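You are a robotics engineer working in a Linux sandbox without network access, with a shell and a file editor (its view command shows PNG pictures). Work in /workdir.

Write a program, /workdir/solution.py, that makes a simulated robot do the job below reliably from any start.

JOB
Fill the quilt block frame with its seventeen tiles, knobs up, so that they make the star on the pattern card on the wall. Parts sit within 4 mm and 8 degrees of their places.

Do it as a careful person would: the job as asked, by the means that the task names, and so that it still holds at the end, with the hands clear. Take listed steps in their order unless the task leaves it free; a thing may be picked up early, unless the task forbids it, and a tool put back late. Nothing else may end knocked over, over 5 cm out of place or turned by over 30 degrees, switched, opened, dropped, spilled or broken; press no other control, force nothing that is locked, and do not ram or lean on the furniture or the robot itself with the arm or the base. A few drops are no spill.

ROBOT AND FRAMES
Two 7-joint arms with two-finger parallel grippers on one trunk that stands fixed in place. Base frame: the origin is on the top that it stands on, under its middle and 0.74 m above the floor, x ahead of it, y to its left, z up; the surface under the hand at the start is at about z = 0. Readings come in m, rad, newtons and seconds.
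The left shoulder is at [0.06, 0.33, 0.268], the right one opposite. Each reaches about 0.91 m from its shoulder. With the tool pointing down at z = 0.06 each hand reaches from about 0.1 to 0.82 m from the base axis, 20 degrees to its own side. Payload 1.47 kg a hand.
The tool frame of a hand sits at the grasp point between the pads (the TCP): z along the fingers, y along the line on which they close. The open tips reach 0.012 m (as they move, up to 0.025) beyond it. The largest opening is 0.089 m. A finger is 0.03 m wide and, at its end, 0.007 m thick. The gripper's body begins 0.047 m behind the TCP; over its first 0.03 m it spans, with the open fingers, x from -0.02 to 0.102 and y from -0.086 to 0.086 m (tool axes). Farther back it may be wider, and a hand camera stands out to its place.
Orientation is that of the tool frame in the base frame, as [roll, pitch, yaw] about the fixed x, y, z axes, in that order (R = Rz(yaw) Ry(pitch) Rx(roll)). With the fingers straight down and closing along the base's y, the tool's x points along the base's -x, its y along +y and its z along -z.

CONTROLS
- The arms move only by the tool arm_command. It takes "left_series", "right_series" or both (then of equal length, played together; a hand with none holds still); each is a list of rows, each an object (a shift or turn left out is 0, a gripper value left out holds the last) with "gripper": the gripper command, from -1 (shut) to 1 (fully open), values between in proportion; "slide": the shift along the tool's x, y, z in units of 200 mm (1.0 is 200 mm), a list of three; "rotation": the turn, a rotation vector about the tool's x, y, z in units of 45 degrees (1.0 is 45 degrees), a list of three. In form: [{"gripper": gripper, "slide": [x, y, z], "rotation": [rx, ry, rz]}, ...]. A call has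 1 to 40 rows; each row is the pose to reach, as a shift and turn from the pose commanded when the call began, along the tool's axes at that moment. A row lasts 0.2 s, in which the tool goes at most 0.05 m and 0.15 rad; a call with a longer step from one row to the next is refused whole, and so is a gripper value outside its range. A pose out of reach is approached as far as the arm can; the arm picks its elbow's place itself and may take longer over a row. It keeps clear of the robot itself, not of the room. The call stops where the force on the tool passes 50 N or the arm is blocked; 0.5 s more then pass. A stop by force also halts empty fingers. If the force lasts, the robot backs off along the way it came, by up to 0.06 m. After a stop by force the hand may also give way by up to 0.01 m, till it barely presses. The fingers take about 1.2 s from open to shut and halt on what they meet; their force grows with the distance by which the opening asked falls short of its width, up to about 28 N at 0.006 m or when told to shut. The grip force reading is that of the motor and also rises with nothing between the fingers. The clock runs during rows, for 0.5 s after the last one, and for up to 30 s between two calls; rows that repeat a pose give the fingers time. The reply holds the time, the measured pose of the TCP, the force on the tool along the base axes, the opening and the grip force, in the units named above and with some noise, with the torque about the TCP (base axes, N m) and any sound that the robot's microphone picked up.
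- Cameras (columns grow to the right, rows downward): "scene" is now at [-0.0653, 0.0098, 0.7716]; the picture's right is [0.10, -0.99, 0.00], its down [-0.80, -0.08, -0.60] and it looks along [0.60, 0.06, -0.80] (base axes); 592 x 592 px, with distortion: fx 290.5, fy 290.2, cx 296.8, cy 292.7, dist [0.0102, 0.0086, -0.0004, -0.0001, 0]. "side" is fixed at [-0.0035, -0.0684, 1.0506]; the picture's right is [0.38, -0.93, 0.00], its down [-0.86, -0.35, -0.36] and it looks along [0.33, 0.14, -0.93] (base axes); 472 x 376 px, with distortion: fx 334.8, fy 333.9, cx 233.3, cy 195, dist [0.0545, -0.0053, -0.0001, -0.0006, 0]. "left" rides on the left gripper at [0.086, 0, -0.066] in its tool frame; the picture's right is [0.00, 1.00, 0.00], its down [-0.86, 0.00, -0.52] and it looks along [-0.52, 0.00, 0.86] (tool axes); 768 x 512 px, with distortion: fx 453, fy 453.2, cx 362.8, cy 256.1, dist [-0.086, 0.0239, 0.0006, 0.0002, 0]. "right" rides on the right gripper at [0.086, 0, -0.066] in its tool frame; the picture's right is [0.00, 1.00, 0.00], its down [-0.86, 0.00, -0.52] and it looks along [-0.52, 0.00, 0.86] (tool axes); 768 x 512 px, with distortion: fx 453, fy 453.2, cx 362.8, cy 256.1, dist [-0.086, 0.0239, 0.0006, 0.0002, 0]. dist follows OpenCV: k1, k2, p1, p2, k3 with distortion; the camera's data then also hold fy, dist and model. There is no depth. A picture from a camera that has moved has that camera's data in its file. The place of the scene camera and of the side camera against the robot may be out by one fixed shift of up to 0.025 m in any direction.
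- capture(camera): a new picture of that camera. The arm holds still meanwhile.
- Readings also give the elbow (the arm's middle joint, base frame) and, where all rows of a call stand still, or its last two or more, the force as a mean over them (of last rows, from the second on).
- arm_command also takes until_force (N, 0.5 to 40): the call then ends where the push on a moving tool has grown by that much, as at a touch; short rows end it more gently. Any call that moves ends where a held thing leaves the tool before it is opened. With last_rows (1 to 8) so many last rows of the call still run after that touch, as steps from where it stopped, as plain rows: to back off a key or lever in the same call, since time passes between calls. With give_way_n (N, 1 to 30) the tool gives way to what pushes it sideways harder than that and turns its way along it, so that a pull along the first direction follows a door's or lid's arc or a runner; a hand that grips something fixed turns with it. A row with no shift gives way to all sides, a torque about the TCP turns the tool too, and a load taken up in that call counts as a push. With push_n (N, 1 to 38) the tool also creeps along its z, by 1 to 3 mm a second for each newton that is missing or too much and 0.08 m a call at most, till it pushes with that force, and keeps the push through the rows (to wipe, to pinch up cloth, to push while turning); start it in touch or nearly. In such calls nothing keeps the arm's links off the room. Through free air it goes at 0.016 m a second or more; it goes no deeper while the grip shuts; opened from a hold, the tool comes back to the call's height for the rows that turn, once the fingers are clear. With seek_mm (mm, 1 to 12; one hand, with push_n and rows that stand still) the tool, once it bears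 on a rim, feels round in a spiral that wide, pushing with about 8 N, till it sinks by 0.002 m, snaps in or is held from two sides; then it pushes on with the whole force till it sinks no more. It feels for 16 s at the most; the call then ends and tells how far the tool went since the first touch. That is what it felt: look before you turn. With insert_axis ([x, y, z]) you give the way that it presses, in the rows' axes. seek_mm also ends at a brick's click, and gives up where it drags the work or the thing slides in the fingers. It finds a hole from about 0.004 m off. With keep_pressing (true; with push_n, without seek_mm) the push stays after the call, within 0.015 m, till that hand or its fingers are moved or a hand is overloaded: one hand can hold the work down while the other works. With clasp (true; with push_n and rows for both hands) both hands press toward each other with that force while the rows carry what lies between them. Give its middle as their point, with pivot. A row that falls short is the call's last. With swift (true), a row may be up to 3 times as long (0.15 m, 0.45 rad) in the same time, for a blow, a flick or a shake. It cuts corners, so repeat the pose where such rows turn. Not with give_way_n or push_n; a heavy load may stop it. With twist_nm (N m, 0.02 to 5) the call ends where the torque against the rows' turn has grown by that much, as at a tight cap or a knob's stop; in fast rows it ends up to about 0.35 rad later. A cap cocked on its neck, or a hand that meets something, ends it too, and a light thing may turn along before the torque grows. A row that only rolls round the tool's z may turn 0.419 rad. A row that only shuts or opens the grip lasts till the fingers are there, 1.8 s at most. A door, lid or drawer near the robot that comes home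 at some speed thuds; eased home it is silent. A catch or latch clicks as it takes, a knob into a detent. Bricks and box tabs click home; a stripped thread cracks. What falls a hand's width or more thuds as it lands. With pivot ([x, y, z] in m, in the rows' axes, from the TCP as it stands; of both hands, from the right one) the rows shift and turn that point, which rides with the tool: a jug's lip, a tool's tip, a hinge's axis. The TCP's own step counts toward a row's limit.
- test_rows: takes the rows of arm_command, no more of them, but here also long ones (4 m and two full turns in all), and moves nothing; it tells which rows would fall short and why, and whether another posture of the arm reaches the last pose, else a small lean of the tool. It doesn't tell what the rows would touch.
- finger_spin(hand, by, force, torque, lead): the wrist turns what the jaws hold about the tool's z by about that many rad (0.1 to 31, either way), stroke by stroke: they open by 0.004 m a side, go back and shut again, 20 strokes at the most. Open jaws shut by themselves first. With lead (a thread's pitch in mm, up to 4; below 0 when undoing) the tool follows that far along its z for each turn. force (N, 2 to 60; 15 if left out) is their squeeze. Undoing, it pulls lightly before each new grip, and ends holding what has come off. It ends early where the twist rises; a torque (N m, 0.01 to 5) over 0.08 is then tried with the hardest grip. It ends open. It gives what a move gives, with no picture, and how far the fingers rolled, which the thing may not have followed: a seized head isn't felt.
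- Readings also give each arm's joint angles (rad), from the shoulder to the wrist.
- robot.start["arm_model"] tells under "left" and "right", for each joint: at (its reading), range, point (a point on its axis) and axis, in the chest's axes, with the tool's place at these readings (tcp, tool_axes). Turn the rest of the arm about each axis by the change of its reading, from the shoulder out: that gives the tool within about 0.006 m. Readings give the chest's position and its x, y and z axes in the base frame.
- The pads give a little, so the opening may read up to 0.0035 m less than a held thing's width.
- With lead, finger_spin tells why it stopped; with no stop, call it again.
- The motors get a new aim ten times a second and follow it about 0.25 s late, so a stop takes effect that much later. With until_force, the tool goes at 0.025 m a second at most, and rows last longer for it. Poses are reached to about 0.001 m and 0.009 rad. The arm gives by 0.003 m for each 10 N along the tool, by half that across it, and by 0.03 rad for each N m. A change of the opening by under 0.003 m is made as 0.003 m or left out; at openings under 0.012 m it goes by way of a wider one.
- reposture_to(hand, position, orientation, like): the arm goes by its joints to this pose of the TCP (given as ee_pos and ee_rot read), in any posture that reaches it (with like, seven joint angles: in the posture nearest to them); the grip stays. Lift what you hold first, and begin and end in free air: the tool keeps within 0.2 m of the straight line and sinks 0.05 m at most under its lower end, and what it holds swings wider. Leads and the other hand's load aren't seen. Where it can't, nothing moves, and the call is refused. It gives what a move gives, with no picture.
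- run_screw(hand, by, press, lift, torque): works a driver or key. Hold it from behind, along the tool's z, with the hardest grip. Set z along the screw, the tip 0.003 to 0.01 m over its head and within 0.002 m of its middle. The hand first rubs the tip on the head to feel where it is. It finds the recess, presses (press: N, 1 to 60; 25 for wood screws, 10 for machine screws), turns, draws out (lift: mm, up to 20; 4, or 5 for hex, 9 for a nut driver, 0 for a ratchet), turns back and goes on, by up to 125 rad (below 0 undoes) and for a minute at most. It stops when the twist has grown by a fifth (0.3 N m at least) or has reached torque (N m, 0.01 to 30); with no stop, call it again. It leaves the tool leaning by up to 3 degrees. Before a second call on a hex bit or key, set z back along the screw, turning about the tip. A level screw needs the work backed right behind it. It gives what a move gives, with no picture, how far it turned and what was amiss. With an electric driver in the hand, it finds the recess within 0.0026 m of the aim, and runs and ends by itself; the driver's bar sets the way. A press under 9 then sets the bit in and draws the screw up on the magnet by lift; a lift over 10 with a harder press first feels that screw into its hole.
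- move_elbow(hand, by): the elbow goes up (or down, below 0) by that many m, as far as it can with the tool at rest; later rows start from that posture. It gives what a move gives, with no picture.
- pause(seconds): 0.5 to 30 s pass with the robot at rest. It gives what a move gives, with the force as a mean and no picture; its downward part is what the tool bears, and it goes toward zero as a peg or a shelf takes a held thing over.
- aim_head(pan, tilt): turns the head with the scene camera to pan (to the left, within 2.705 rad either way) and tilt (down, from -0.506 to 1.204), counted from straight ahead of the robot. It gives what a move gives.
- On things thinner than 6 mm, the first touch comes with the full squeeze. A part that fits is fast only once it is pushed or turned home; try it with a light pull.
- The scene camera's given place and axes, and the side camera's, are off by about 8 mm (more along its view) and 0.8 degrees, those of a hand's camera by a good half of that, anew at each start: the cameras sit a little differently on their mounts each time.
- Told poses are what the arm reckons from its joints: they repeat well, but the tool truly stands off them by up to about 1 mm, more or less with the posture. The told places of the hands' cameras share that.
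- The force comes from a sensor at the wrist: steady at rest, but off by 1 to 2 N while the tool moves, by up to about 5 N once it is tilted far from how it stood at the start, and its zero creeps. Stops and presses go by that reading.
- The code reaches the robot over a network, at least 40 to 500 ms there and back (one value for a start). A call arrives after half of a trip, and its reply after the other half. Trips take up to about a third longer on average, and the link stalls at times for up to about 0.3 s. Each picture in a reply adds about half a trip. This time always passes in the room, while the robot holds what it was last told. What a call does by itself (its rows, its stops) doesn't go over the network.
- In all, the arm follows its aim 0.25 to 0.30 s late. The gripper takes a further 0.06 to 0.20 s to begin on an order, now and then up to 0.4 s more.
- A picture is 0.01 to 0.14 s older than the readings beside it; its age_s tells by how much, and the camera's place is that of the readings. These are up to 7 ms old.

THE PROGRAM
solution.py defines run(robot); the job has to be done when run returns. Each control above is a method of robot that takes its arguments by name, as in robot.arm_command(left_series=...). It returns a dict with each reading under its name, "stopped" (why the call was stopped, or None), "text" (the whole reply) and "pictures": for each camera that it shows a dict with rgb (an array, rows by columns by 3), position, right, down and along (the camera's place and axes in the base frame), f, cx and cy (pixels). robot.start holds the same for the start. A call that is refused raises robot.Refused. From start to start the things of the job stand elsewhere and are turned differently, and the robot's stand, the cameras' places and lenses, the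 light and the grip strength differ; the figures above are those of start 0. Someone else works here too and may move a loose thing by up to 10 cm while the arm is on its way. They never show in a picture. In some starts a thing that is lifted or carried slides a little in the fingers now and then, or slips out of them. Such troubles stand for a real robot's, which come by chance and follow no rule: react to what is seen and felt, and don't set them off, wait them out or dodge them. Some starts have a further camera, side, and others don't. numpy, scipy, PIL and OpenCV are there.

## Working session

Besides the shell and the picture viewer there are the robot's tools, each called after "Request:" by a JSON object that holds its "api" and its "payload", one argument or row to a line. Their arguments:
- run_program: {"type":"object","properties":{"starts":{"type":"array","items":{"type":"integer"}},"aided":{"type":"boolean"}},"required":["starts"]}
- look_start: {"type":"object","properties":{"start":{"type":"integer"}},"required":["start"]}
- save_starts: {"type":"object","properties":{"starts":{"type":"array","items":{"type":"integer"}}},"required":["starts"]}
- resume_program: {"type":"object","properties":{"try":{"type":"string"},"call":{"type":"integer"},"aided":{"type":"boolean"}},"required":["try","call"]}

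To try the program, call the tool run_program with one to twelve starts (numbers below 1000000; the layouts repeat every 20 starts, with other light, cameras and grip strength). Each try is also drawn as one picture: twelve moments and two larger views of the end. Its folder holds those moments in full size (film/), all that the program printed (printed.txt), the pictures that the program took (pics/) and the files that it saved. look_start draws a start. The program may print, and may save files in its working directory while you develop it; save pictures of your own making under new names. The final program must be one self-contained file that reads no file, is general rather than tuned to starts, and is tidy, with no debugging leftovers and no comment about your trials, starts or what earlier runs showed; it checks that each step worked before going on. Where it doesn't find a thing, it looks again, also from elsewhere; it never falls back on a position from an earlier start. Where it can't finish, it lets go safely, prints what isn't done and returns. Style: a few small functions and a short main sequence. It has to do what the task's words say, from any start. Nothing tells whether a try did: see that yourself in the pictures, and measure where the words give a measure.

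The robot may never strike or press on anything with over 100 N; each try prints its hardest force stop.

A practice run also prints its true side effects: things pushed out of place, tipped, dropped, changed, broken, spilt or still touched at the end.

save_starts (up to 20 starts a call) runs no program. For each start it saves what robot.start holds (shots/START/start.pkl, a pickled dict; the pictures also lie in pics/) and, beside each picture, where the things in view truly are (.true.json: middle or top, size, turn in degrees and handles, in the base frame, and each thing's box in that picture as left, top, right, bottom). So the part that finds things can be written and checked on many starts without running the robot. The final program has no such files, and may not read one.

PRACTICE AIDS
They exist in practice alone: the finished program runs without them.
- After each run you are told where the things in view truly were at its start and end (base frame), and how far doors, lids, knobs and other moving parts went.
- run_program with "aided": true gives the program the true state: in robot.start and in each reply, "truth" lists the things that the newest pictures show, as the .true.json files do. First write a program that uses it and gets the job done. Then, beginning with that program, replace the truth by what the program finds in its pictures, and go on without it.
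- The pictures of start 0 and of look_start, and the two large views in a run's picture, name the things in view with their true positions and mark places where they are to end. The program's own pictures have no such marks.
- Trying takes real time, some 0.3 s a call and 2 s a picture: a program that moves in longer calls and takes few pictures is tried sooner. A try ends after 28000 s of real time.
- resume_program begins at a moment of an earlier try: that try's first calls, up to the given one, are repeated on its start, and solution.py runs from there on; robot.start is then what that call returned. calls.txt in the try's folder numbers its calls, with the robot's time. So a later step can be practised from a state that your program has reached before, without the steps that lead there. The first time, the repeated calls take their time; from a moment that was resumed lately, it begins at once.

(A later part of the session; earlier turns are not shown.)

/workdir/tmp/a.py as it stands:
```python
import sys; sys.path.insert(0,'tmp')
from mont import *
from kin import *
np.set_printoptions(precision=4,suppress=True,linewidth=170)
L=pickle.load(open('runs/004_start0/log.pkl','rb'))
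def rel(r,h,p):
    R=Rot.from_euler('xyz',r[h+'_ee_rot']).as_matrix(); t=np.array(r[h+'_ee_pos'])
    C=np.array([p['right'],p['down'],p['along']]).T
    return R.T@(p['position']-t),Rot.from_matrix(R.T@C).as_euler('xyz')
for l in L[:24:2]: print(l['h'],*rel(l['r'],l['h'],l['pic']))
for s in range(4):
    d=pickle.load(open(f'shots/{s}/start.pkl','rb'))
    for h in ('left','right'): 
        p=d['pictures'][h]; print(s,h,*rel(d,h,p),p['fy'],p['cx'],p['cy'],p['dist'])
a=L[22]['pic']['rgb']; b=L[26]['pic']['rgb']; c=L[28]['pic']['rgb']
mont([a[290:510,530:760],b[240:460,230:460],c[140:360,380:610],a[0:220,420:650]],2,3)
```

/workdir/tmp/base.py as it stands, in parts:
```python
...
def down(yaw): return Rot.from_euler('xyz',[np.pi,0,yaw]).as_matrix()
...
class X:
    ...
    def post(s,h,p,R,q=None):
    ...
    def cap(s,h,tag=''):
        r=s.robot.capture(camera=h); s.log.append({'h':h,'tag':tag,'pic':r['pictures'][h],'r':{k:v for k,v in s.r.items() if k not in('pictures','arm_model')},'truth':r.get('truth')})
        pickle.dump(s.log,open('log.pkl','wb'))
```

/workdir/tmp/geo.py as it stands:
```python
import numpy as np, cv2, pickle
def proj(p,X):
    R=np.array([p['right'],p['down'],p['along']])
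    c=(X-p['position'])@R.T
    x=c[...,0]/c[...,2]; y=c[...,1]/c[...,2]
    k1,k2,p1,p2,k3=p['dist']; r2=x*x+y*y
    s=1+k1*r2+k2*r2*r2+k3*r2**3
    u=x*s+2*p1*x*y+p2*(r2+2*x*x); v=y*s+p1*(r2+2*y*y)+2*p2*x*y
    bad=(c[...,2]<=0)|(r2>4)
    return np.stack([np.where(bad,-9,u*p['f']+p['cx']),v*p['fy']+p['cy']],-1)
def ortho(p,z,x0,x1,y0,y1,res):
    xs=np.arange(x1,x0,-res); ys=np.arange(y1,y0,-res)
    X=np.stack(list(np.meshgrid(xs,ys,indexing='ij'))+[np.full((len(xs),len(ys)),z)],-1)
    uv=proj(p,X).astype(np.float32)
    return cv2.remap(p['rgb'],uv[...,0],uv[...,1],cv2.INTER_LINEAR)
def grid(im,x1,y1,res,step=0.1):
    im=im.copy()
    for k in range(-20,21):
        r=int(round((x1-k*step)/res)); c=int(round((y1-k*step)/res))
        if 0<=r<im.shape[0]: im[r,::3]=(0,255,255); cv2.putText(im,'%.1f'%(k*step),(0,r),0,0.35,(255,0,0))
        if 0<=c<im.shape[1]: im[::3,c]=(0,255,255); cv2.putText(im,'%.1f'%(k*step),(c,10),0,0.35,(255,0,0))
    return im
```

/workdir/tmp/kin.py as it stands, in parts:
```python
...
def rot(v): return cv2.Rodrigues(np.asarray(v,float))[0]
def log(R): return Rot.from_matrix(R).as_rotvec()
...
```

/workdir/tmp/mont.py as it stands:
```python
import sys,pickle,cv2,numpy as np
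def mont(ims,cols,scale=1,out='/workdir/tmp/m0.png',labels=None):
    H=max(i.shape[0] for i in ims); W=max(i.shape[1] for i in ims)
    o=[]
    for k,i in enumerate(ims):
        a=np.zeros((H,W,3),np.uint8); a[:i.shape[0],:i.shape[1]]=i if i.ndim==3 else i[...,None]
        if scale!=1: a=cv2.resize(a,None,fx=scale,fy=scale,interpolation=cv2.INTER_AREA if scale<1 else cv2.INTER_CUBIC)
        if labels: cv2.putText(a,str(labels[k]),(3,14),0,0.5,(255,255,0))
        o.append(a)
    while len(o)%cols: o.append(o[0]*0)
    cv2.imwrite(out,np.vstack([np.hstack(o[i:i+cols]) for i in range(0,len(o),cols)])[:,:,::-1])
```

View /workdir/tmp/m0.png

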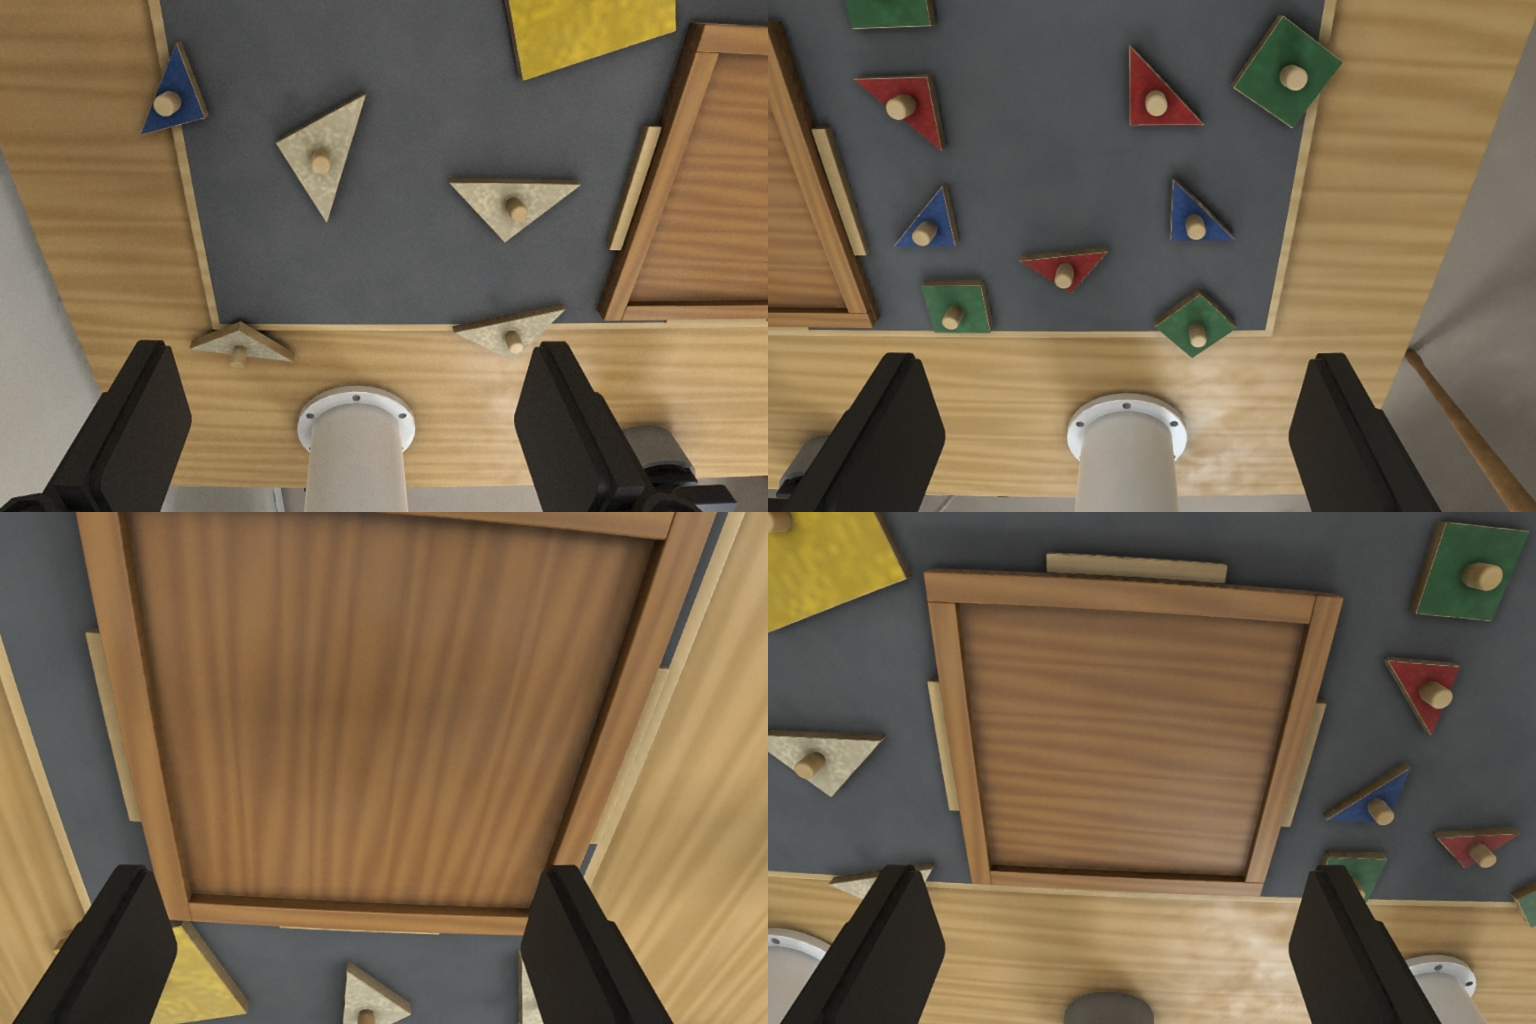

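```bash
cd /workdir; sed -i 's/L\[:24:2\]/L[3:24:2]/' tmp/a.py; python3 tmp/a.py
```

```text
right [ 0.0885 -0.     -0.0668] [-0.5432 -0.0025  1.5722]
right [ 0.0883  0.0005 -0.0675] [-0.5428 -0.0007  1.5719]
right [ 0.0882  0.0003 -0.0669] [-0.5435 -0.      1.5717]
right [ 0.0884  0.0003 -0.0668] [-0.5428  0.0012  1.5718]
left [ 0.0864 -0.001  -0.0665] [-0.5449  0.0014  1.5728]
left [ 0.0867 -0.0007 -0.0664] [-0.5433 -0.0005  1.5727]
left [ 0.0865 -0.0006 -0.0665] [-0.5442 -0.      1.5725]
left [ 0.0865 -0.0009 -0.0668] [-0.5425  0.0006  1.5728]
right [ 0.0882  0.0007 -0.067 ] [-0.5428 -0.0003  1.5734]
right [ 0.0881  0.0005 -0.0671] [-0.542  -0.0005  1.5722]
right [ 0.0883  0.0004 -0.067 ] [-0.5424 -0.      1.5721]
0 left [ 0.0867 -0.0007 -0.0664] [-0.544  -0.0007  1.5727] 453.2 362.8 256.1 [-0.086   0.0239  0.0006  0.0002  0.    ]
0 right [ 0.0884  0.0003 -0.0671] [-0.5443 -0.0006  1.5715] 453.2 362.8 256.1 [-0.086   0.0239  0.0006  0.0002  0.    ]
1 left [ 0.0868 -0.001  -0.0666] [-0.5451 -0.0001  1.5693] 453.2 362.8 256.1 [-0.086   0.0239  0.0006  0.0002  0.    ]
1 right [ 0.0882  0.0002 -0.0671] [-0.5439  0.0011  1.5694] 453.2 362.8 256.1 [-0.086   0.0239  0.0006  0.0002  0.    ]
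2 left [ 0.0866 -0.0009 -0.0668] [-0.5449 -0.0003  1.5709] 453.2 362.8 256.1 [-0.086   0.0239  0.0006  0.0002  0.    ]
2 right [ 0.0881  0.0002 -0.0673] [-0.5451 -0.0008  1.5724] 453.2 362.8 256.1 [-0.086   0.0239  0.0006  0.0002  0.    ]
3 left [ 0.0865 -0.001  -0.0666] [-0.5443 -0.0008  1.5691] 453.2 362.8 256.1 [-0.086   0.0239  0.0006  0.0002  0.    ]
3 right [ 0.0886  0.0002 -0.0667] [-0.544  -0.0012  1.5694] 453.2 362.8 256.1 [-0.086   0.0239  0.0006  0.0002  0.    ]
```

View /workdir/tmp/m0.png

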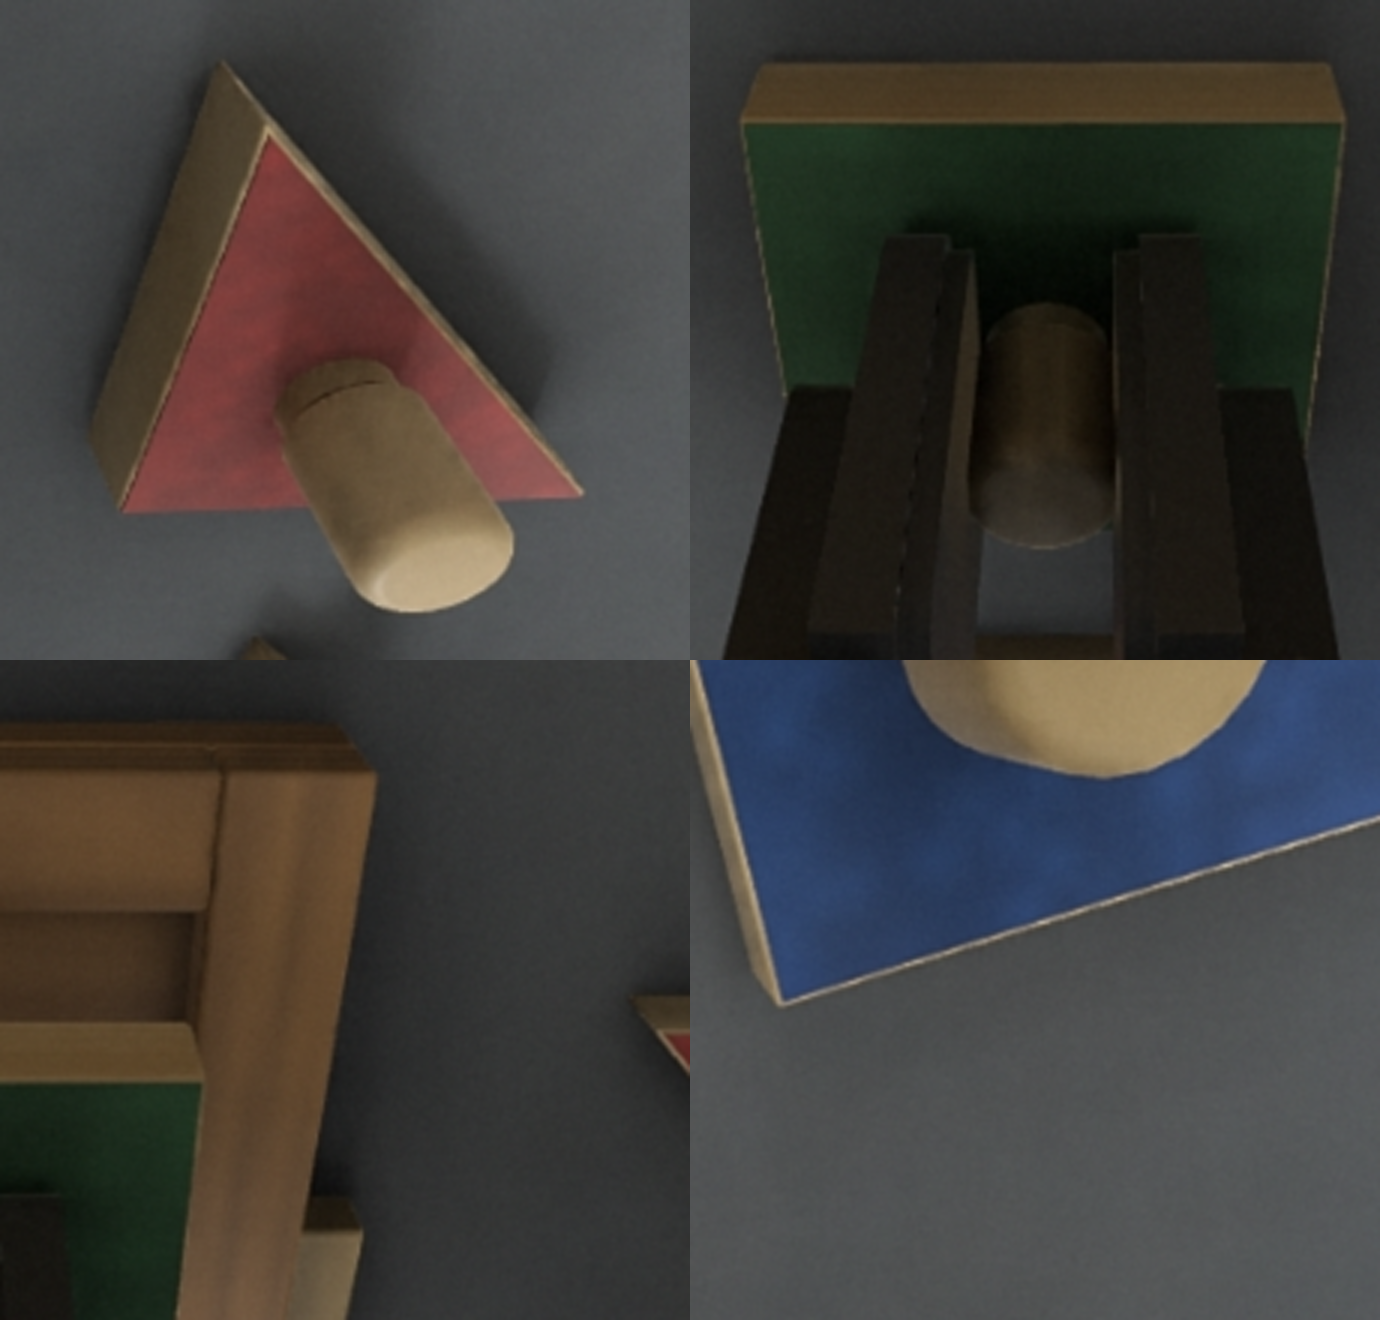

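```bash
cd /workdir; cat > tmp/meas.py <<'E'
import sys; sys.path.insert(0,'/workdir/tmp')
from mont import *
from kin import *
from geo import *
from scipy.optimize import least_squares
np.set_printoptions(precision=4,suppress=True,linewidth=170)
def corr(p,m):
    C=np.array([p['right'],p['down'],p['along']]).T
    C=Rot.from_matrix(C).as_matrix()
    q=dict(p); q['position']=p['position']+C@m[:3]; C=C@rot(m[3:6]); q['right'],q['down'],q['along']=C.T
    return q
def samp(img,uv): return cv2.remap(img,uv[...,0].astype(np.float32),uv[...,1].astype(np.float32),cv2.INTER_CUBIC)
if __name__=='__main__':
    L=pickle.load(open('/workdir/runs/004_start0/log.pkl','rb'))
    ims=[grid(ortho(l['pic'],.025,.2,.5,-.15,.15,.0006),.5,.15,.0006,.05) for l in L[7:11]+L[15:17]]
    mont(ims,3)
E
python3 tmp/meas.py
```

```text
(no output)
```

View /workdir/tmp/m0.png

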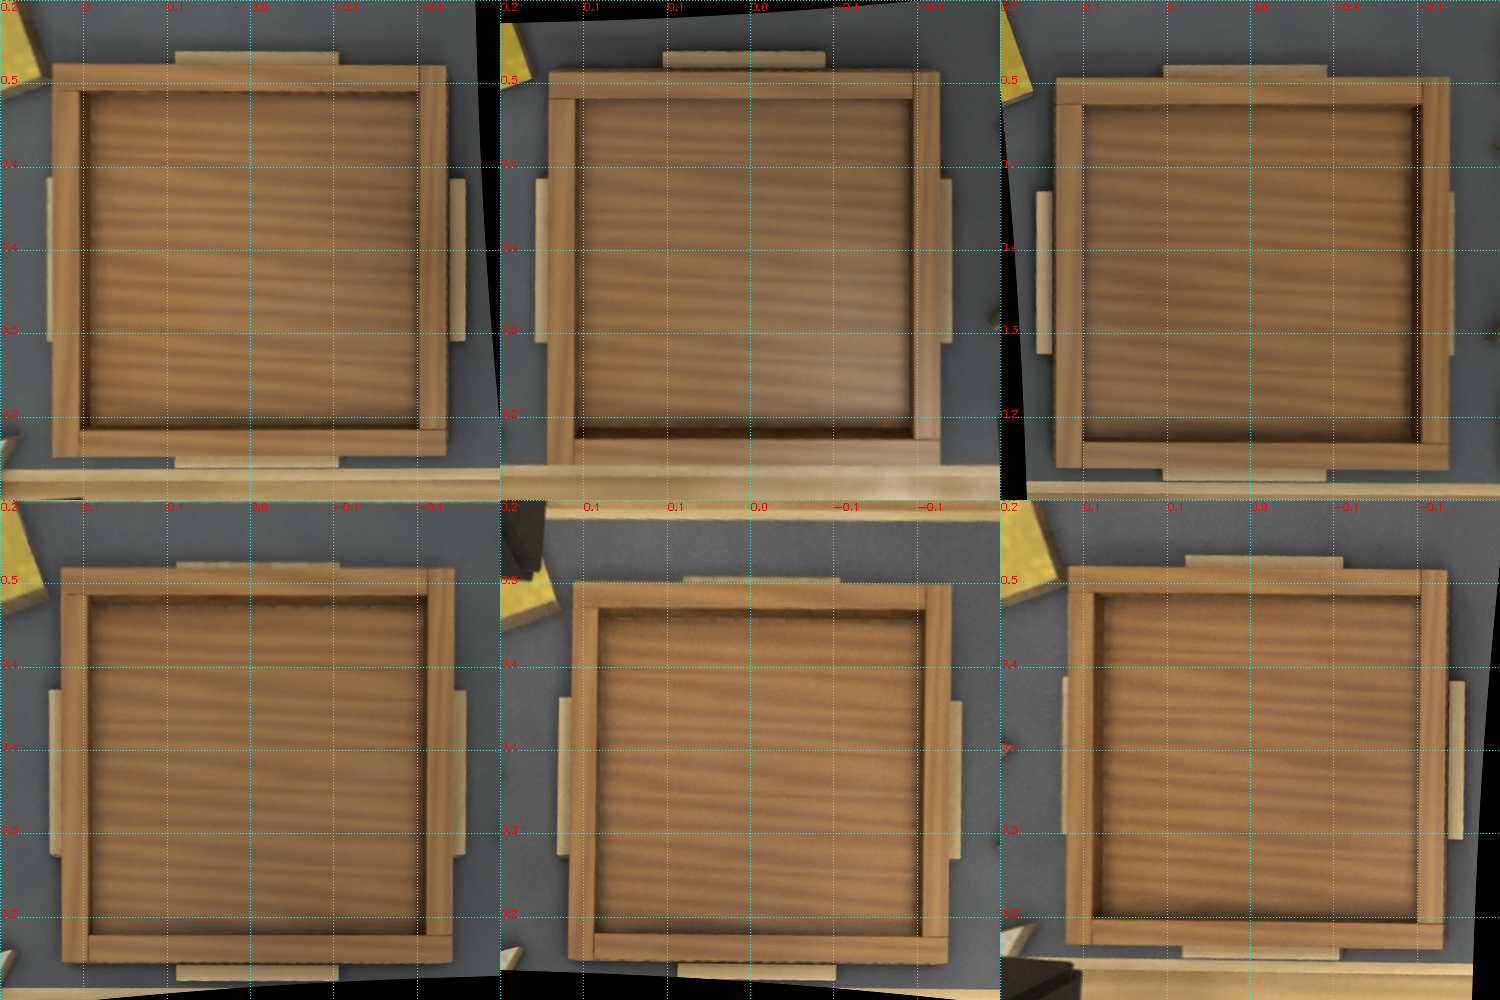

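```bash
cd /workdir; cat > tmp/meas2.py <<'E'
from meas import *
L=pickle.load(open('/workdir/runs/004_start0/log.pkl','rb'))
def edges(img,p,P,T,N,rad):
    uv=proj(p,P); t=proj(p,P+1e-4*T)-uv; t/=np.linalg.norm(t,axis=1)[:,None]+1e-12
    n=t[:,::-1]*[1,-1]; n*=np.sign(((proj(p,P+1e-4*N)-uv)*n).sum(1))[:,None]
    o=np.arange(-rad-1,rad+1.01,.5)
    pr=sum(samp(img,uv[:,None]+o[None,:,None]*n[:,None]+k*t[:,None]) for k in (-1.5,0,1.5))/3
    g=pr[:,:-2]-pr[:,2:]; o=o[1:-1]
    i=g[:,1:-1].argmax(1)+1; r=np.arange(len(i)); a,b,c=g[r,i-1],g[r,i],g[r,i+1]
    d=o[i]+.25*(a-c)/np.minimum(a-2*b+c,-1e-6)
    ok=(b>3)&(b>=a)&(b>=c)&(uv>10).all(1)&(uv<[758,340]).all(1)
    return uv+d[:,None]*n,n,ok
def fm(f):
    x,y,a,hi,ho,z=f; P=[];T=[];N=[]
    for k in range(4):
        u=np.array([np.cos(a+k*np.pi/2),np.sin(a+k*np.pi/2),0]); t=np.array([-u[1],u[0],0])
        for s in np.linspace(-.09,.09,30): P.append([x,y,z]+u*hi+t*s);T.append(t);N.append(-u)
        for s in np.r_[np.linspace(-.11,-.065,8),np.linspace(.065,.11,8)]: P.append([x,y,z]+u*ho+t*s);T.append(t);N.append(u)
    return np.array(P),np.array(T),np.array(N)
M={}
for h,idx in (('right',range(3,11)),('left',range(11,19))):
    V=[L[i]['pic'] for i in idx]; I=[cv2.GaussianBlur(p['rgb'][...,0].astype(np.float32),(0,0),.6) for p in V]
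    x=np.r_[np.zeros(6),.341,0,0,.1015,.118,.025]
    for rad,nf in ((9,9),(6,9),(4,9),(3,12),(2,12)):
        E=[edges(i,corr(p,x),*fm(x[6:]),rad) for p,i in zip(V,I)]
        def res(z,split=False):
            y=x.copy(); y[:nf]=z; P=fm(y[6:])[0]
            r=[((proj(corr(p,y),P)-q)*n).sum(1)[ok] for p,(q,n,ok) in zip(V,E)]
            return r if split else np.concatenate(r)
        o=least_squares(res,x[:nf],loss='cauchy',f_scale=rad/5,x_scale=1e-3); x[:nf]=o.x
        print(h,rad,x*1000,np.median(np.abs(o.fun)),len(o.fun))
    print([round(float(np.median(np.abs(r))),2) for r in res(o.x,True)])
    for p,(q,n,ok) in zip(V,E):
        def res1(z):
            return ((proj(corr(p,x),fm(x[6:]+[z[0],z[1],z[2],0,0,z[3]])[0])-q)*n).sum(1)[ok]
        o=least_squares(res1,np.zeros(4),loss='cauchy',f_scale=.3,x_scale=1e-3); print('   ',o.x*1000,np.median(np.abs(o.fun)))
    M[h]=x
pickle.dump(M,open('/workdir/tmp/M0.pkl','wb'))
E
cd tmp; python3 meas2.py
```

```text
right 9 [  3.2913   2.4124   0.7588  10.2427   2.8651  -9.3215 340.1622  -0.2618   9.3572 101.5    118.      25.    ] 0.3434232107065219 727
right 6 [  3.521    2.1453   1.0656   9.4517   0.652    6.4809 340.1081  -0.1677  -5.8663 101.5    118.      25.    ] 0.45134879158194463 799
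right 4 [  3.1112   1.9334   1.1428   8.6483   1.0533  16.0998 340.1119  -0.0816 -14.0663 101.5    118.      25.    ] 0.40026584166676354 795
right 3 [  3.5451   2.1133   1.9686   6.3678   0.7028   4.1325 340.2114  -0.1893  -4.2609 100.6314 116.2675  26.4761] 0.17151891252601642 796
right 2 [  3.5416   2.1594   1.8615   6.2778   0.7312   4.0619 340.2137  -0.1926  -4.1202 100.6239 116.2501  26.6211] 0.1589649354803859 796
[0.13, 0.17, 0.16, 0.18, 0.13, 0.16, 0.2, 0.15]
    [ 0.0856  0.0162 -0.3341 -0.0495] 0.1227959171035308
    [-0.0767 -0.0911  0.6231  0.0043] 0.08423944162928665
    [-0.0257  0.3864 -1.2442  0.0829] 0.1447734002250489
    [61.1962 -0.2834  1.0935  1.0416] 0.07977964451172781
    [-0.0466 -0.1169 -0.2267 -0.1085] 0.08769009312522454
    [-0.0538  0.1203  0.1242  0.1062] 0.08355670567980064
    [ 0.0906  0.0124 -0.3287 -0.3677] 0.09852540794750253
    [ 0.0284 -0.0091  0.0573  0.0892] 0.14443400316383054
left 9 [ -0.9595  -2.1071  -1.1695  -4.0731  19.2702 -91.7432 339.7863  -1.4029  78.8613 101.5    118.      25.    ] 0.6361288776986538 675
left 6 [ -0.5495  -1.9214  -1.7188  -4.2836  18.6694 -89.2387 339.7556  -1.3685  76.5759 101.5    118.      25.    ] 0.5080467107050352 649
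left 4 [  0.537   -1.3801  -2.2751  -2.8092  16.5879 -91.8126 339.6794  -1.3656  78.4539 101.5    118.      25.    ] 0.4470427572173753 637
left 3 [ -1.5282   2.1438 -13.0126  -7.1698  13.0594   1.5426 339.8678  -0.4159  -7.27   103.0469 118.5787  33.1527] 0.20553777256171374 608
left 2 [ -1.7567   0.2069 -10.1147  -7.5427  13.4298   3.1321 339.9097  -0.4018  -8.628  103.1082 118.6234  29.6913] 0.18315975747352425 590
[0.12, 0.38, 0.23, 0.31, 0.18, 0.17, 0.13, 0.14]
    [-0.116  -0.0543 -1.4697 -0.0689] 0.11647649957160303
    [-0.1128  0.0515 -1.0548 -0.1144] 0.100078524109015
    [-0.0035 -0.0451  0.7596  0.2346] 0.09809522490575429
    [-2.9775 -0.1427  0.4417 -4.3415] 0.07995856348551417
    [-0.0908  0.4331 -0.7535  0.8032] 0.10475559337238341
    [ 0.172  -0.0616 -0.5591 -0.0829] 0.10772304558602469
    [ 0.1256 -0.1072  0.0971  0.397 ] 0.09049092047831864
    [-0.5216 -0.2856  0.3889 -1.3227] 0.07390546098431668
```

```bash
cd /workdir; cat > tmp/ff.py <<'E'
def find_frame(p):
    res=.004
    im=ortho(p,.02,0,.75,-.75,.75,res).astype(np.float32)+8
    warm=np.log(im[...,0]/im[...,2])
    x,y=np.abs(np.mgrid[-55:56,-100:101]*res)
    t=((x>.16)|((x<.12)&(y<.12))).astype(np.float32)
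    _,v,_,(c,r)=cv2.minMaxLoc(cv2.matchTemplate(warm,t,cv2.TM_CCOEFF_NORMED))
    return np.array([.75-(r+55)*res,.75-(c+100)*res,0]),v
E
python3 -c "
import sys; sys.path.insert(0,'tmp')
from geo import *
exec(open('tmp/ff.py').read())
for s in range(20):
    d=pickle.load(open(f'shots/{s}/start.pkl','rb')); print(s,find_frame(d['pictures']['scene']),find_frame(d['pictures']['side']))
"
cat tmp/base.py tmp/geo.py tmp/ff.py > solution.py; cat >> solution.py <<'E'
def run(robot):
    x=X(robot)
    c,_=find_frame(robot.start['pictures']['scene'])
    S={'left':1,'right':-1}
    for h in S: x.post(h,c+[.06,S[h]*.33,.3],down(0)@rot([0,.4,0])); x.cap(h,'survey')
    x.cap('scene')
    for h in S:
        az=np.arctan2(c[1]-S[h]*.33,c[0]-.06)
        for a,z,s in ((-1.57,.2,-.08),(-1.57,.2,.08),(0,.13,-.05),(0,.13,.05),(0,.25,-.12),(0,.25,.12),(1.57,.2,.08),(1.57,.2,-.08)):
            R=down(az+a)
            p=c+R[:,0]*((z+.066)*.42-.086)+[0,0,z]+R[:,1]*s
            if x.post(h,p,R): x.cap(h,'frame')
        for d,yaw,t in (([.0,.25,.22],1.57,.3),([.0,.35,.22],-1.57,.3),([.1,.33,.22],0,.4),([-.02,.33,.22],0,.2),([.06,.33,.3],0,.4)):
            if x.post(h,c+np.array(d)*[1,S[h],1],down(-S[h]*yaw)@rot([0,t,0])): x.cap(h,'survey')
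    h='right'
    for yaw in (0,1.57):
      x.post(h,[.36,-.33,.1],down(yaw)); p0,R0=x.cmd[h]
      for tilt in (0,.2,.4):
        R=rot([0,tilt,0])@down(yaw)
        rows=[{'slide':list(R0.T@(np.array([.06+r,-.33,.04])-p0)/.2),'rotation':list(log(R0.T@R)/(np.pi/4))} for r in np.arange(.26,.05,-.01)]
        print('TEST',yaw,tilt,robot.test_rows(right_series=rows)['text'])
    print('.'*3000)
E
```

```text
0 (array([0.358, 0.01 , 0.   ]), 0.7335594892501831) (array([0.35 , 0.014, 0.   ]), 0.6602100729942322)
1 (array([ 0.338, -0.098,  0.   ]), 0.6930828094482422) (array([ 0.342, -0.098,  0.   ]), 0.5941389203071594)
2 (array([0.362, 0.062, 0.   ]), 0.8111286759376526) (array([0.342, 0.054, 0.   ]), 0.7270591259002686)
3 (array([0.35, 0.01, 0.  ]), 0.726965606212616) (array([0.362, 0.01 , 0.   ]), 0.634505569934845)
4 (array([ 0.314, -0.114,  0.   ]), 0.6686935424804688) (array([ 0.306, -0.106,  0.   ]), 0.5780594944953918)
5 (array([ 0.358, -0.002,  0.   ]), 0.7802155017852783) (array([ 0.35 , -0.014,  0.   ]), 0.5736821889877319)
6 (array([0.346, 0.002, 0.   ]), 0.7254685759544373) (array([0.362, 0.01 , 0.   ]), 0.5897009968757629)
7 (array([0.362, 0.058, 0.   ]), 0.7217940092086792) (array([0.374, 0.074, 0.   ]), 0.6182939410209656)
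8 (array([0.366, 0.006, 0.   ]), 0.7340257167816162) (array([ 0.358, -0.01 ,  0.   ]), 0.6903234720230103)
9 (array([ 0.394, -0.006,  0.   ]), 0.7221170663833618) (array([ 0.37, -0.01,  0.  ]), 0.6016225814819336)
10 (array([0.378, 0.038, 0.   ]), 0.7274206876754761) (array([0.366, 0.058, 0.   ]), 0.5315288305282593)
11 (array([ 0.374, -0.098,  0.   ]), 0.6945503354072571) (array([0.358, 0.014, 0.   ]), 0.4758787751197815)
12 (array([ 0.366, -0.01 ,  0.   ]), 0.7298597693443298) (array([ 0.374, -0.01 ,  0.   ]), 0.5654665231704712)
13 (array([0.374, 0.014, 0.   ]), 0.7324551343917847) (array([0.354, 0.01 , 0.   ]), 0.6293332576751709)
14 (array([ 0.31 , -0.114,  0.   ]), 0.686062216758728) (array([ 0.314, -0.11 ,  0.   ]), 0.5998506546020508)
15 (array([0.35 , 0.046, 0.   ]), 0.7110161185264587) (array([0.346, 0.05 , 0.   ]), 0.5733296871185303)
16 (array([ 0.382, -0.002,  0.   ]), 0.7287542223930359) (array([0.358, 0.018, 0.   ]), 0.6109736561775208)
17 (array([0.362, 0.03 , 0.   ]), 0.7162660360336304) (array([0.362, 0.154, 0.   ]), 0.640114426612854)
18 (array([ 0.358, -0.018,  0.   ]), 0.7113792896270752) (array([ 0.37 , -0.014,  0.   ]), 0.6483737230300903)
19 (array([0.382, 0.094, 0.   ]), 0.7100429534912109) (array([0.374, 0.098, 0.   ]), 0.5996509790420532)
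```

Request:
{"api": "run_program", "payload": {
  "starts": [0,13,14,3],
  "aided": true
}}

```text
start 0: the program ran to its end; ended at 75 s after 65 calls; force stops 0; side effects: none; picture: runs/005_start0/film.png
truly, at the start (base frame, m): large square tile middle [0.481, 0.193, 0.023], turned 110.0 degrees; small square tile middle [0.475, -0.19, 0.023], turned -90.0 degrees; large triangle tile middle [0.346, 0.215, 0.023], turned -45.0 degrees; blue triangle tile middle [0.41, 0.461, 0.023], turned 13.0 degrees; red triangle tile middle [0.507, 0.322, 0.023], turned 150.0 degrees; small square tile middle [0.421, -0.433, 0.023], turned 59.0 degrees; large triangle tile middle [0.219, 0.197, 0.023], turned -30.0 degrees; blue triangle tile middle [0.517, -0.304, 0.023], turned -71.0 degrees; red triangle tile middle [0.397, -0.182, 0.023], turned 90.0 degrees; small square tile middle [0.238, -0.19, 0.023], turned -90.0 degrees; large triangle tile middle [0.36, 0.338, 0.023], turned -152.0 degrees; blue triangle tile middle [0.323, -0.177, 0.023], turned 0.0 degrees; red triangle tile middle [0.289, -0.283, 0.023], turned -38.0 degrees; small square tile middle [0.219, -0.389, 0.023], turned 43.0 degrees; large triangle tile middle [0.168, 0.438, 0.013], turned 124.0 degrees; blue triangle tile middle [0.327, -0.388, 0.023], turned -90.0 degrees
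truly, at the end (base frame, m): large square tile middle [0.481, 0.193, 0.023], turned 110.0 degrees; small square tile middle [0.475, -0.19, 0.023], turned -90.0 degrees; large triangle tile middle [0.346, 0.215, 0.023], turned -45.0 degrees; blue triangle tile middle [0.41, 0.461, 0.023], turned 13.0 degrees; red triangle tile middle [0.507, 0.322, 0.023], turned 150.0 degrees; small square tile middle [0.421, -0.433, 0.023], turned 59.0 degrees; large triangle tile middle [0.219, 0.197, 0.023], turned -30.0 degrees; blue triangle tile middle [0.517, -0.304, 0.023], turned -71.0 degrees; red triangle tile middle [0.397, -0.182, 0.023], turned 90.0 degrees; small square tile middle [0.238, -0.19, 0.023], turned -90.0 degrees; large triangle tile middle [0.36, 0.338, 0.023], turned -152.0 degrees; blue triangle tile middle [0.323, -0.177, 0.023], turned 0.0 degrees; red triangle tile middle [0.289, -0.283, 0.023], turned -38.0 degrees; small square tile middle [0.219, -0.389, 0.023], turned 43.0 degrees; large triangle tile middle [0.168, 0.438, 0.013], turned 124.0 degrees; blue triangle tile middle [0.327, -0.388, 0.023], turned -90.0 degrees
..................................................................................................................................................................................................................................................................................................................................................................................................................................................................................................................................................................................................................................................................................................................................................................................................................................................................................................................................................................................................................................................................................................................................................................................................................................................................................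.................................................................................................................................................................................................................................................................................................................................................................................................................................................................................................................................................................................................................................................................................................................................................................................................................................................................................................................................................................................................................................................................................................................................................................................................................................................................................................................

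start 13: the program ran to its end; ended at 85 s after 65 calls; force stops 0; side effects: none; picture: runs/005_start13/film.png
truly, at the start (base frame, m): large square tile middle [0.435, 0.21, 0.023], turned -90.0 degrees; small square tile middle [0.475, -0.19, 0.023], turned -90.0 degrees; large triangle tile middle [0.346, 0.215, 0.023], turned -45.0 degrees; blue triangle tile middle [0.384, 0.448, 0.023], turned -169.0 degrees; red triangle tile middle [0.55, 0.265, 0.0], turned -83.0 degrees; small square tile middle [0.228, -0.358, 0.023], turned -34.0 degrees; large triangle tile middle [0.224, 0.229, 0.023], turned 18.0 degrees; blue triangle tile middle [0.452, -0.262, 0.023], turned 30.0 degrees; red triangle tile middle [0.397, -0.182, 0.023], turned 90.0 degrees; small square tile middle [0.185, -0.173, 0.02], turned -27.0 degrees; large triangle tile middle [0.309, 0.35, 0.023], turned 135.0 degrees; blue triangle tile middle [0.316, -0.182, 0.023], turned -150.0 degrees; red triangle tile middle [0.297, -0.283, 0.023], turned 180.0 degrees; small square tile middle [0.415, -0.448, 0.023], turned -15.0 degrees; large triangle tile middle [0.177, 0.364, 0.019], turned 176.0 degrees; blue triangle tile middle [0.488, -0.359, 0.023], turned 42.0 degrees
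truly, at the end (base frame, m): large square tile middle [0.435, 0.21, 0.023], turned -90.0 degrees; small square tile middle [0.475, -0.19, 0.023], turned -90.0 degrees; large triangle tile middle [0.346, 0.215, 0.023], turned -45.0 degrees; blue triangle tile middle [0.384, 0.448, 0.023], turned -169.0 degrees; red triangle tile middle [0.55, 0.265, 0.0], turned -83.0 degrees; small square tile middle [0.228, -0.358, 0.023], turned -34.0 degrees; large triangle tile middle [0.224, 0.229, 0.023], turned 18.0 degrees; blue triangle tile middle [0.452, -0.262, 0.023], turned 30.0 degrees; red triangle tile middle [0.397, -0.182, 0.023], turned 90.0 degrees; small square tile middle [0.185, -0.173, 0.02], turned -27.0 degrees; large triangle tile middle [0.309, 0.35, 0.023], turned 135.0 degrees; blue triangle tile middle [0.316, -0.182, 0.023], turned -150.0 degrees; red triangle tile middle [0.297, -0.283, 0.023], turned 180.0 degrees; small square tile middle [0.415, -0.448, 0.023], turned -15.0 degrees; large triangle tile middle [0.177, 0.364, 0.019], turned 176.0 degrees; blue triangle tile middle [0.488, -0.359, 0.023], turned 42.0 degrees
..................................................................................................................................................................................................................................................................................................................................................................................................................................................................................................................................................................................................................................................................................................................................................................................................................................................................................................................................................................................................................................................................................................................................................................................................................................................................................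.................................................................................................................................................................................................................................................................................................................................................................................................................................................................................................................................................................................................................................................................................................................................................................................................................................................................................................................................................................................................................................................................................................................................................................................................................................................................................................................

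start 14: the program ran to its end; ended at 82 s after 65 calls; force stops 0; side effects: none; picture: runs/005_start14/film.png
truly, at the start (base frame, m): large square tile middle [0.385, 0.11, 0.023], turned -90.0 degrees; small square tile middle [0.425, -0.29, 0.023], turned -90.0 degrees; large triangle tile middle [0.296, 0.115, 0.023], turned -45.0 degrees; blue triangle tile middle [0.453, 0.279, 0.023], turned -41.0 degrees; red triangle tile middle [0.322, 0.361, 0.023], turned 48.0 degrees; small square tile middle [0.243, -0.53, 0.023], turned 88.0 degrees; large triangle tile middle [0.159, 0.113, 0.023], turned -173.0 degrees; blue triangle tile middle [0.423, -0.373, 0.023], turned -90.0 degrees; red triangle tile middle [0.347, -0.282, 0.023], turned 90.0 degrees; small square tile middle [0.164, -0.295, 0.023], turned -91.0 degrees; large triangle tile middle [0.259, 0.25, 0.023], turned 135.0 degrees; blue triangle tile middle [0.158, -0.477, 0.023], turned -118.0 degrees; red triangle tile middle [0.216, -0.37, 0.023], turned 8.0 degrees; small square tile middle [0.265, -0.46, 0.023], turned -90.0 degrees; large triangle tile middle [0.148, 0.216, 0.022], turned -16.0 degrees; blue triangle tile middle [0.438, -0.48, 0.023], turned -167.0 degrees
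truly, at the end (base frame, m): large square tile middle [0.385, 0.11, 0.023], turned -90.0 degrees; small square tile middle [0.425, -0.29, 0.023], turned -90.0 degrees; large triangle tile middle [0.296, 0.115, 0.023], turned -45.0 degrees; blue triangle tile middle [0.453, 0.279, 0.023], turned -41.0 degrees; red triangle tile middle [0.322, 0.361, 0.023], turned 48.0 degrees; small square tile middle [0.243, -0.53, 0.023], turned 88.0 degrees; large triangle tile middle [0.159, 0.113, 0.023], turned -173.0 degrees; blue triangle tile middle [0.423, -0.373, 0.023], turned -90.0 degrees; red triangle tile middle [0.347, -0.282, 0.023], turned 90.0 degrees; small square tile middle [0.164, -0.295, 0.023], turned -91.0 degrees; large triangle tile middle [0.259, 0.25, 0.023], turned 135.0 degrees; blue triangle tile middle [0.158, -0.477, 0.023], turned -118.0 degrees; red triangle tile middle [0.216, -0.37, 0.023], turned 8.0 degrees; small square tile middle [0.265, -0.46, 0.023], turned -90.0 degrees; large triangle tile middle [0.148, 0.216, 0.022], turned -16.0 degrees; blue triangle tile middle [0.438, -0.48, 0.023], turned -167.0 degrees
..................................................................................................................................................................................................................................................................................................................................................................................................................................................................................................................................................................................................................................................................................................................................................................................................................................................................................................................................................................................................................................................................................................................................................................................................................................................................................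.................................................................................................................................................................................................................................................................................................................................................................................................................................................................................................................................................................................................................................................................................................................................................................................................................................................................................................................................................................................................................................................................................................................................................................................................................................................................................................................

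start 3: the program ran to its end; ended at 82 s after 65 calls; force stops 0; side effects: none; picture: runs/005_start3/film.png
truly, at the start (base frame, m): large square tile middle [0.435, 0.21, 0.023], turned -90.0 degrees; small square tile middle [0.501, -0.051, 0.023], turned 66.0 degrees; large triangle tile middle [0.346, 0.215, 0.023], turned -45.0 degrees; blue triangle tile middle [0.549, 0.344, 0.013], turned -44.0 degrees; red triangle tile middle [0.446, 0.404, 0.023], turned 162.0 degrees; small square tile middle [0.219, -0.266, 0.023], turned 174.0 degrees; large triangle tile middle [0.225, 0.19, 0.023], turned 147.0 degrees; blue triangle tile middle [0.435, -0.247, 0.023], turned -178.0 degrees; red triangle tile middle [0.34, -0.177, 0.023], turned 119.0 degrees; small square tile middle [0.215, -0.365, 0.023], turned 125.0 degrees; large triangle tile middle [0.351, 0.399, 0.023], turned 70.0 degrees; blue triangle tile middle [0.464, -0.438, 0.023], turned -48.0 degrees; red triangle tile middle [0.297, -0.283, 0.023], turned 180.0 degrees; small square tile middle [0.489, -0.348, 0.023], turned 178.0 degrees; large triangle tile middle [0.194, 0.372, 0.023], turned 91.0 degrees; blue triangle tile middle [0.231, -0.171, 0.023], turned 46.0 degrees
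truly, at the end (base frame, m): large square tile middle [0.435, 0.21, 0.023], turned -90.0 degrees; small square tile middle [0.501, -0.051, 0.023], turned 66.0 degrees; large triangle tile middle [0.346, 0.215, 0.023], turned -45.0 degrees; blue triangle tile middle [0.549, 0.344, 0.013], turned -44.0 degrees; red triangle tile middle [0.446, 0.404, 0.023], turned 162.0 degrees; small square tile middle [0.219, -0.266, 0.023], turned 174.0 degrees; large triangle tile middle [0.225, 0.19, 0.023], turned 147.0 degrees; blue triangle tile middle [0.435, -0.247, 0.023], turned -178.0 degrees; red triangle tile middle [0.34, -0.177, 0.023], turned 119.0 degrees; small square tile middle [0.215, -0.365, 0.023], turned 125.0 degrees; large triangle tile middle [0.351, 0.399, 0.023], turned 70.0 degrees; blue triangle tile middle [0.464, -0.438, 0.023], turned -48.0 degrees; red triangle tile middle [0.297, -0.283, 0.023], turned 180.0 degrees; small square tile middle [0.489, -0.348, 0.023], turned 178.0 degrees; large triangle tile middle [0.194, 0.372, 0.023], turned 91.0 degrees; blue triangle tile middle [0.231, -0.171, 0.023], turned 46.0 degrees
...............................................................................................................................................................................................................................................................................................................................................................................................................................................................................................................................................................................................................................................................................................................................................................................................................................................................................................................................................................................................................................................................................................................................................................................................................................................................................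....................................................................................................................................................................................................................................................................................................................................................................................................................................................................................................................................................................................................................................................................................................................................................................................................................................................................................................................................................................................................................................................................................................................................................................................................................................................................................................................
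```

```bash
cd /workdir; grep -h -E '^(TEST|REF)' runs/005_start0/printed.txt | cut -c1-330;  grep -E '^(REF)' runs/005_start*/printed.txt | cut -c1-330; cd tmp; python3 - <<'E'
s=open('meas2.py').read()
s=s[:s.index('M={}')]
s+='''
from scipy.ndimage import gaussian_filter1d as g1
def coarse(img,p,f):
    best=(-1,)
    P,T,N=fm(f)
    for dx in np.arange(-.03,.03,.001):
        D=np.c_[np.full(60,dx),np.arange(-.03,.03,.001),np.zeros(60)][:,None]
        a=samp(img,proj(p,P+D-.0015*N)); b=samp(img,proj(p,P+D+.0015*N))
        sc=np.clip(a-b,-15,15).sum(1)
        if sc.max()>best[0]: best=(sc.max(),D[sc.argmax(),0])
    return f+np.r_[best[1],0,0,0]
if __name__=='__main__':
  M={}
  for st,c in ((0,(.34,0)),(13,(.34,0)),(3,(.34,0)),(14,(.29,-.1))):
   L=pickle.load(open(f'/workdir/runs/005_start{st}/log.pkl','rb'))
   for h in ('left','right'):
    V=[l['pic'] for l in L if l['h']==h and l['tag']=='frame']; I=[cv2.GaussianBlur(p['rgb'][...,0].astype(np.float32),(0,0),.6) for p in V]
    x=np.r_[np.zeros(6),c,0,.101,.117,.025]
    F=[coarse(i,p,x[6:]) for p,i in zip(V,I)]
    for rad,nf in ((5,9),(4,9),(3,12),(2,12),(2,12)):
        E=[edges(i,corr(p,x),*fm(x[6:] if rad<5 else f),rad) for p,i,f in zip(V,I,F)]
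        def res(z,split=False):
            y=x.copy(); y[:nf]=z; P=fm(y[6:])[0]
            r=[((proj(corr(p,y),P)-q)*n).sum(1)[ok] for p,(q,n,ok) in zip(V,E)]
            return r if split else np.concatenate(r)
        o=least_squares(res,x[:nf],loss='soft_l1' if rad==5 else 'cauchy',f_scale=rad/5,x_scale=1e-3); x[:nf]=o.x
    print(st,h,np.round(x*1000,2),len(o.fun),[round(float(np.median(np.abs(r))),2) for r in res(o.x,True)])
    M[st,h]=x
  pickle.dump(M,open('/workdir/tmp/M0.pkl','wb'))
'''
open('meas2.py','w').write(s)
E
python3 meas2.py
```

```text
TEST 0 0 right hand would fall short: row 11, 12, 13, 14, 15, 16, 17, 18, 19, 20, 21 (row 11: joint 2, 4 at its end (1 is at the shoulder); short by 0.012 m and 0.0 rad; no clear posture reaches the last pose from here)
TEST 0 0.2 right hand would fall short: row 16, 17, 18, 19, 20, 21 (row 16: joint 2, 4 at its end (1 is at the shoulder); short by 0.007 m and 0.0 rad; no clear posture reaches the last pose from here)
TEST 0 0.4 right hand would fall short: row 17, 19, 20, 21 (row 17: joint 4 at its end (1 is at the shoulder); short by 0.004 m and 0.0 rad; no clear posture reaches the last pose from here)
TEST 1.57 0 right hand would fall short: row 11, 12, 13, 14, 15, 16, 17, 18, 19, 20, 21 (row 11: joint 4 at its end (1 is at the shoulder); short by 0.012 m and 0.0 rad; no clear posture reaches the last pose from here)
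TEST 1.57 0.2 right hand would fall short: row 12, 13, 14, 15, 16, 17, 18, 19, 20, 21 (row 12: joint 4 at its end (1 is at the shoulder); short by 0.005 m and 0.0 rad; no clear posture reaches the last pose from here)
TEST 1.57 0.4 right hand would fall short: row 14, 15, 16, 17, 18, 19, 20, 21 (row 14: the arm would meet the robot's body; short by 0.011 m and 0.0 rad; no clear posture reaches the last pose from here)
0 left [  2.21  -3.66   1.18  -6.8   11.52  -5.31 339.83  -0.55  -0.84 100.59 116.26  17.25] 905 [0.15, 0.48, 0.36, 0.15, 0.07, 0.1, 0.12, 0.13]
0 right [  3.98  29.93 -44.06   6.09   0.38  -1.18 340.27  -0.21   0.49 100.53 116.2   80.52] 850 [0.22, 0.11, 0.2, 0.26, 0.07, 0.12, 0.17, 0.25]
13 left [ -2.1   27.43 -42.5   -3.03  -4.37   4.57 339.51  -0.17   0.29 100.5  116.2   78.27] 859 [0.18, 0.42, 0.16, 0.23, 0.14, 0.17, 0.17, 0.13]
13 right [ -0.4   14.14 -22.11  -1.6   -2.66  -1.75 339.7   -0.07  -0.69 100.55 116.3   47.99] 877 [0.13, 0.15, 0.34, 0.48, 0.16, 0.22, 0.23, 0.18]
3 left [  1.08 -28.98  38.5    0.29   6.43   3.38 339.78  -0.92  -1.49 100.6  116.3  -19.05] 848 [0.27, 0.27, 0.08, 0.15, 0.19, 0.19, 0.22, 0.31]
3 right [  1.55 -21.85  28.96  -0.97  -2.13   7.72 339.32  -0.85   1.23 100.46 116.14 -19.12] 918 [0.16, 0.33, 0.46, 0.18, 0.2, 0.26, 0.19, 0.18]
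14 left [   2.07   42.3   -81.4    -6.07    7.09    5.15  289.63 -100.49   -0.82  100.56  116.25  112.77] 923 [0.1, 0.18, 0.38, 0.41, 0.13, 0.17, 0.24, 0.15]
14 right [   4.15  -25.92   47.68    0.69   -0.33    5.26  289.69 -100.44   -0.41  100.58  116.26  -23.51] 819 [0.24, 0.31, 0.28, 0.27, 0.1, 0.09, 0.3, 0.22]
```

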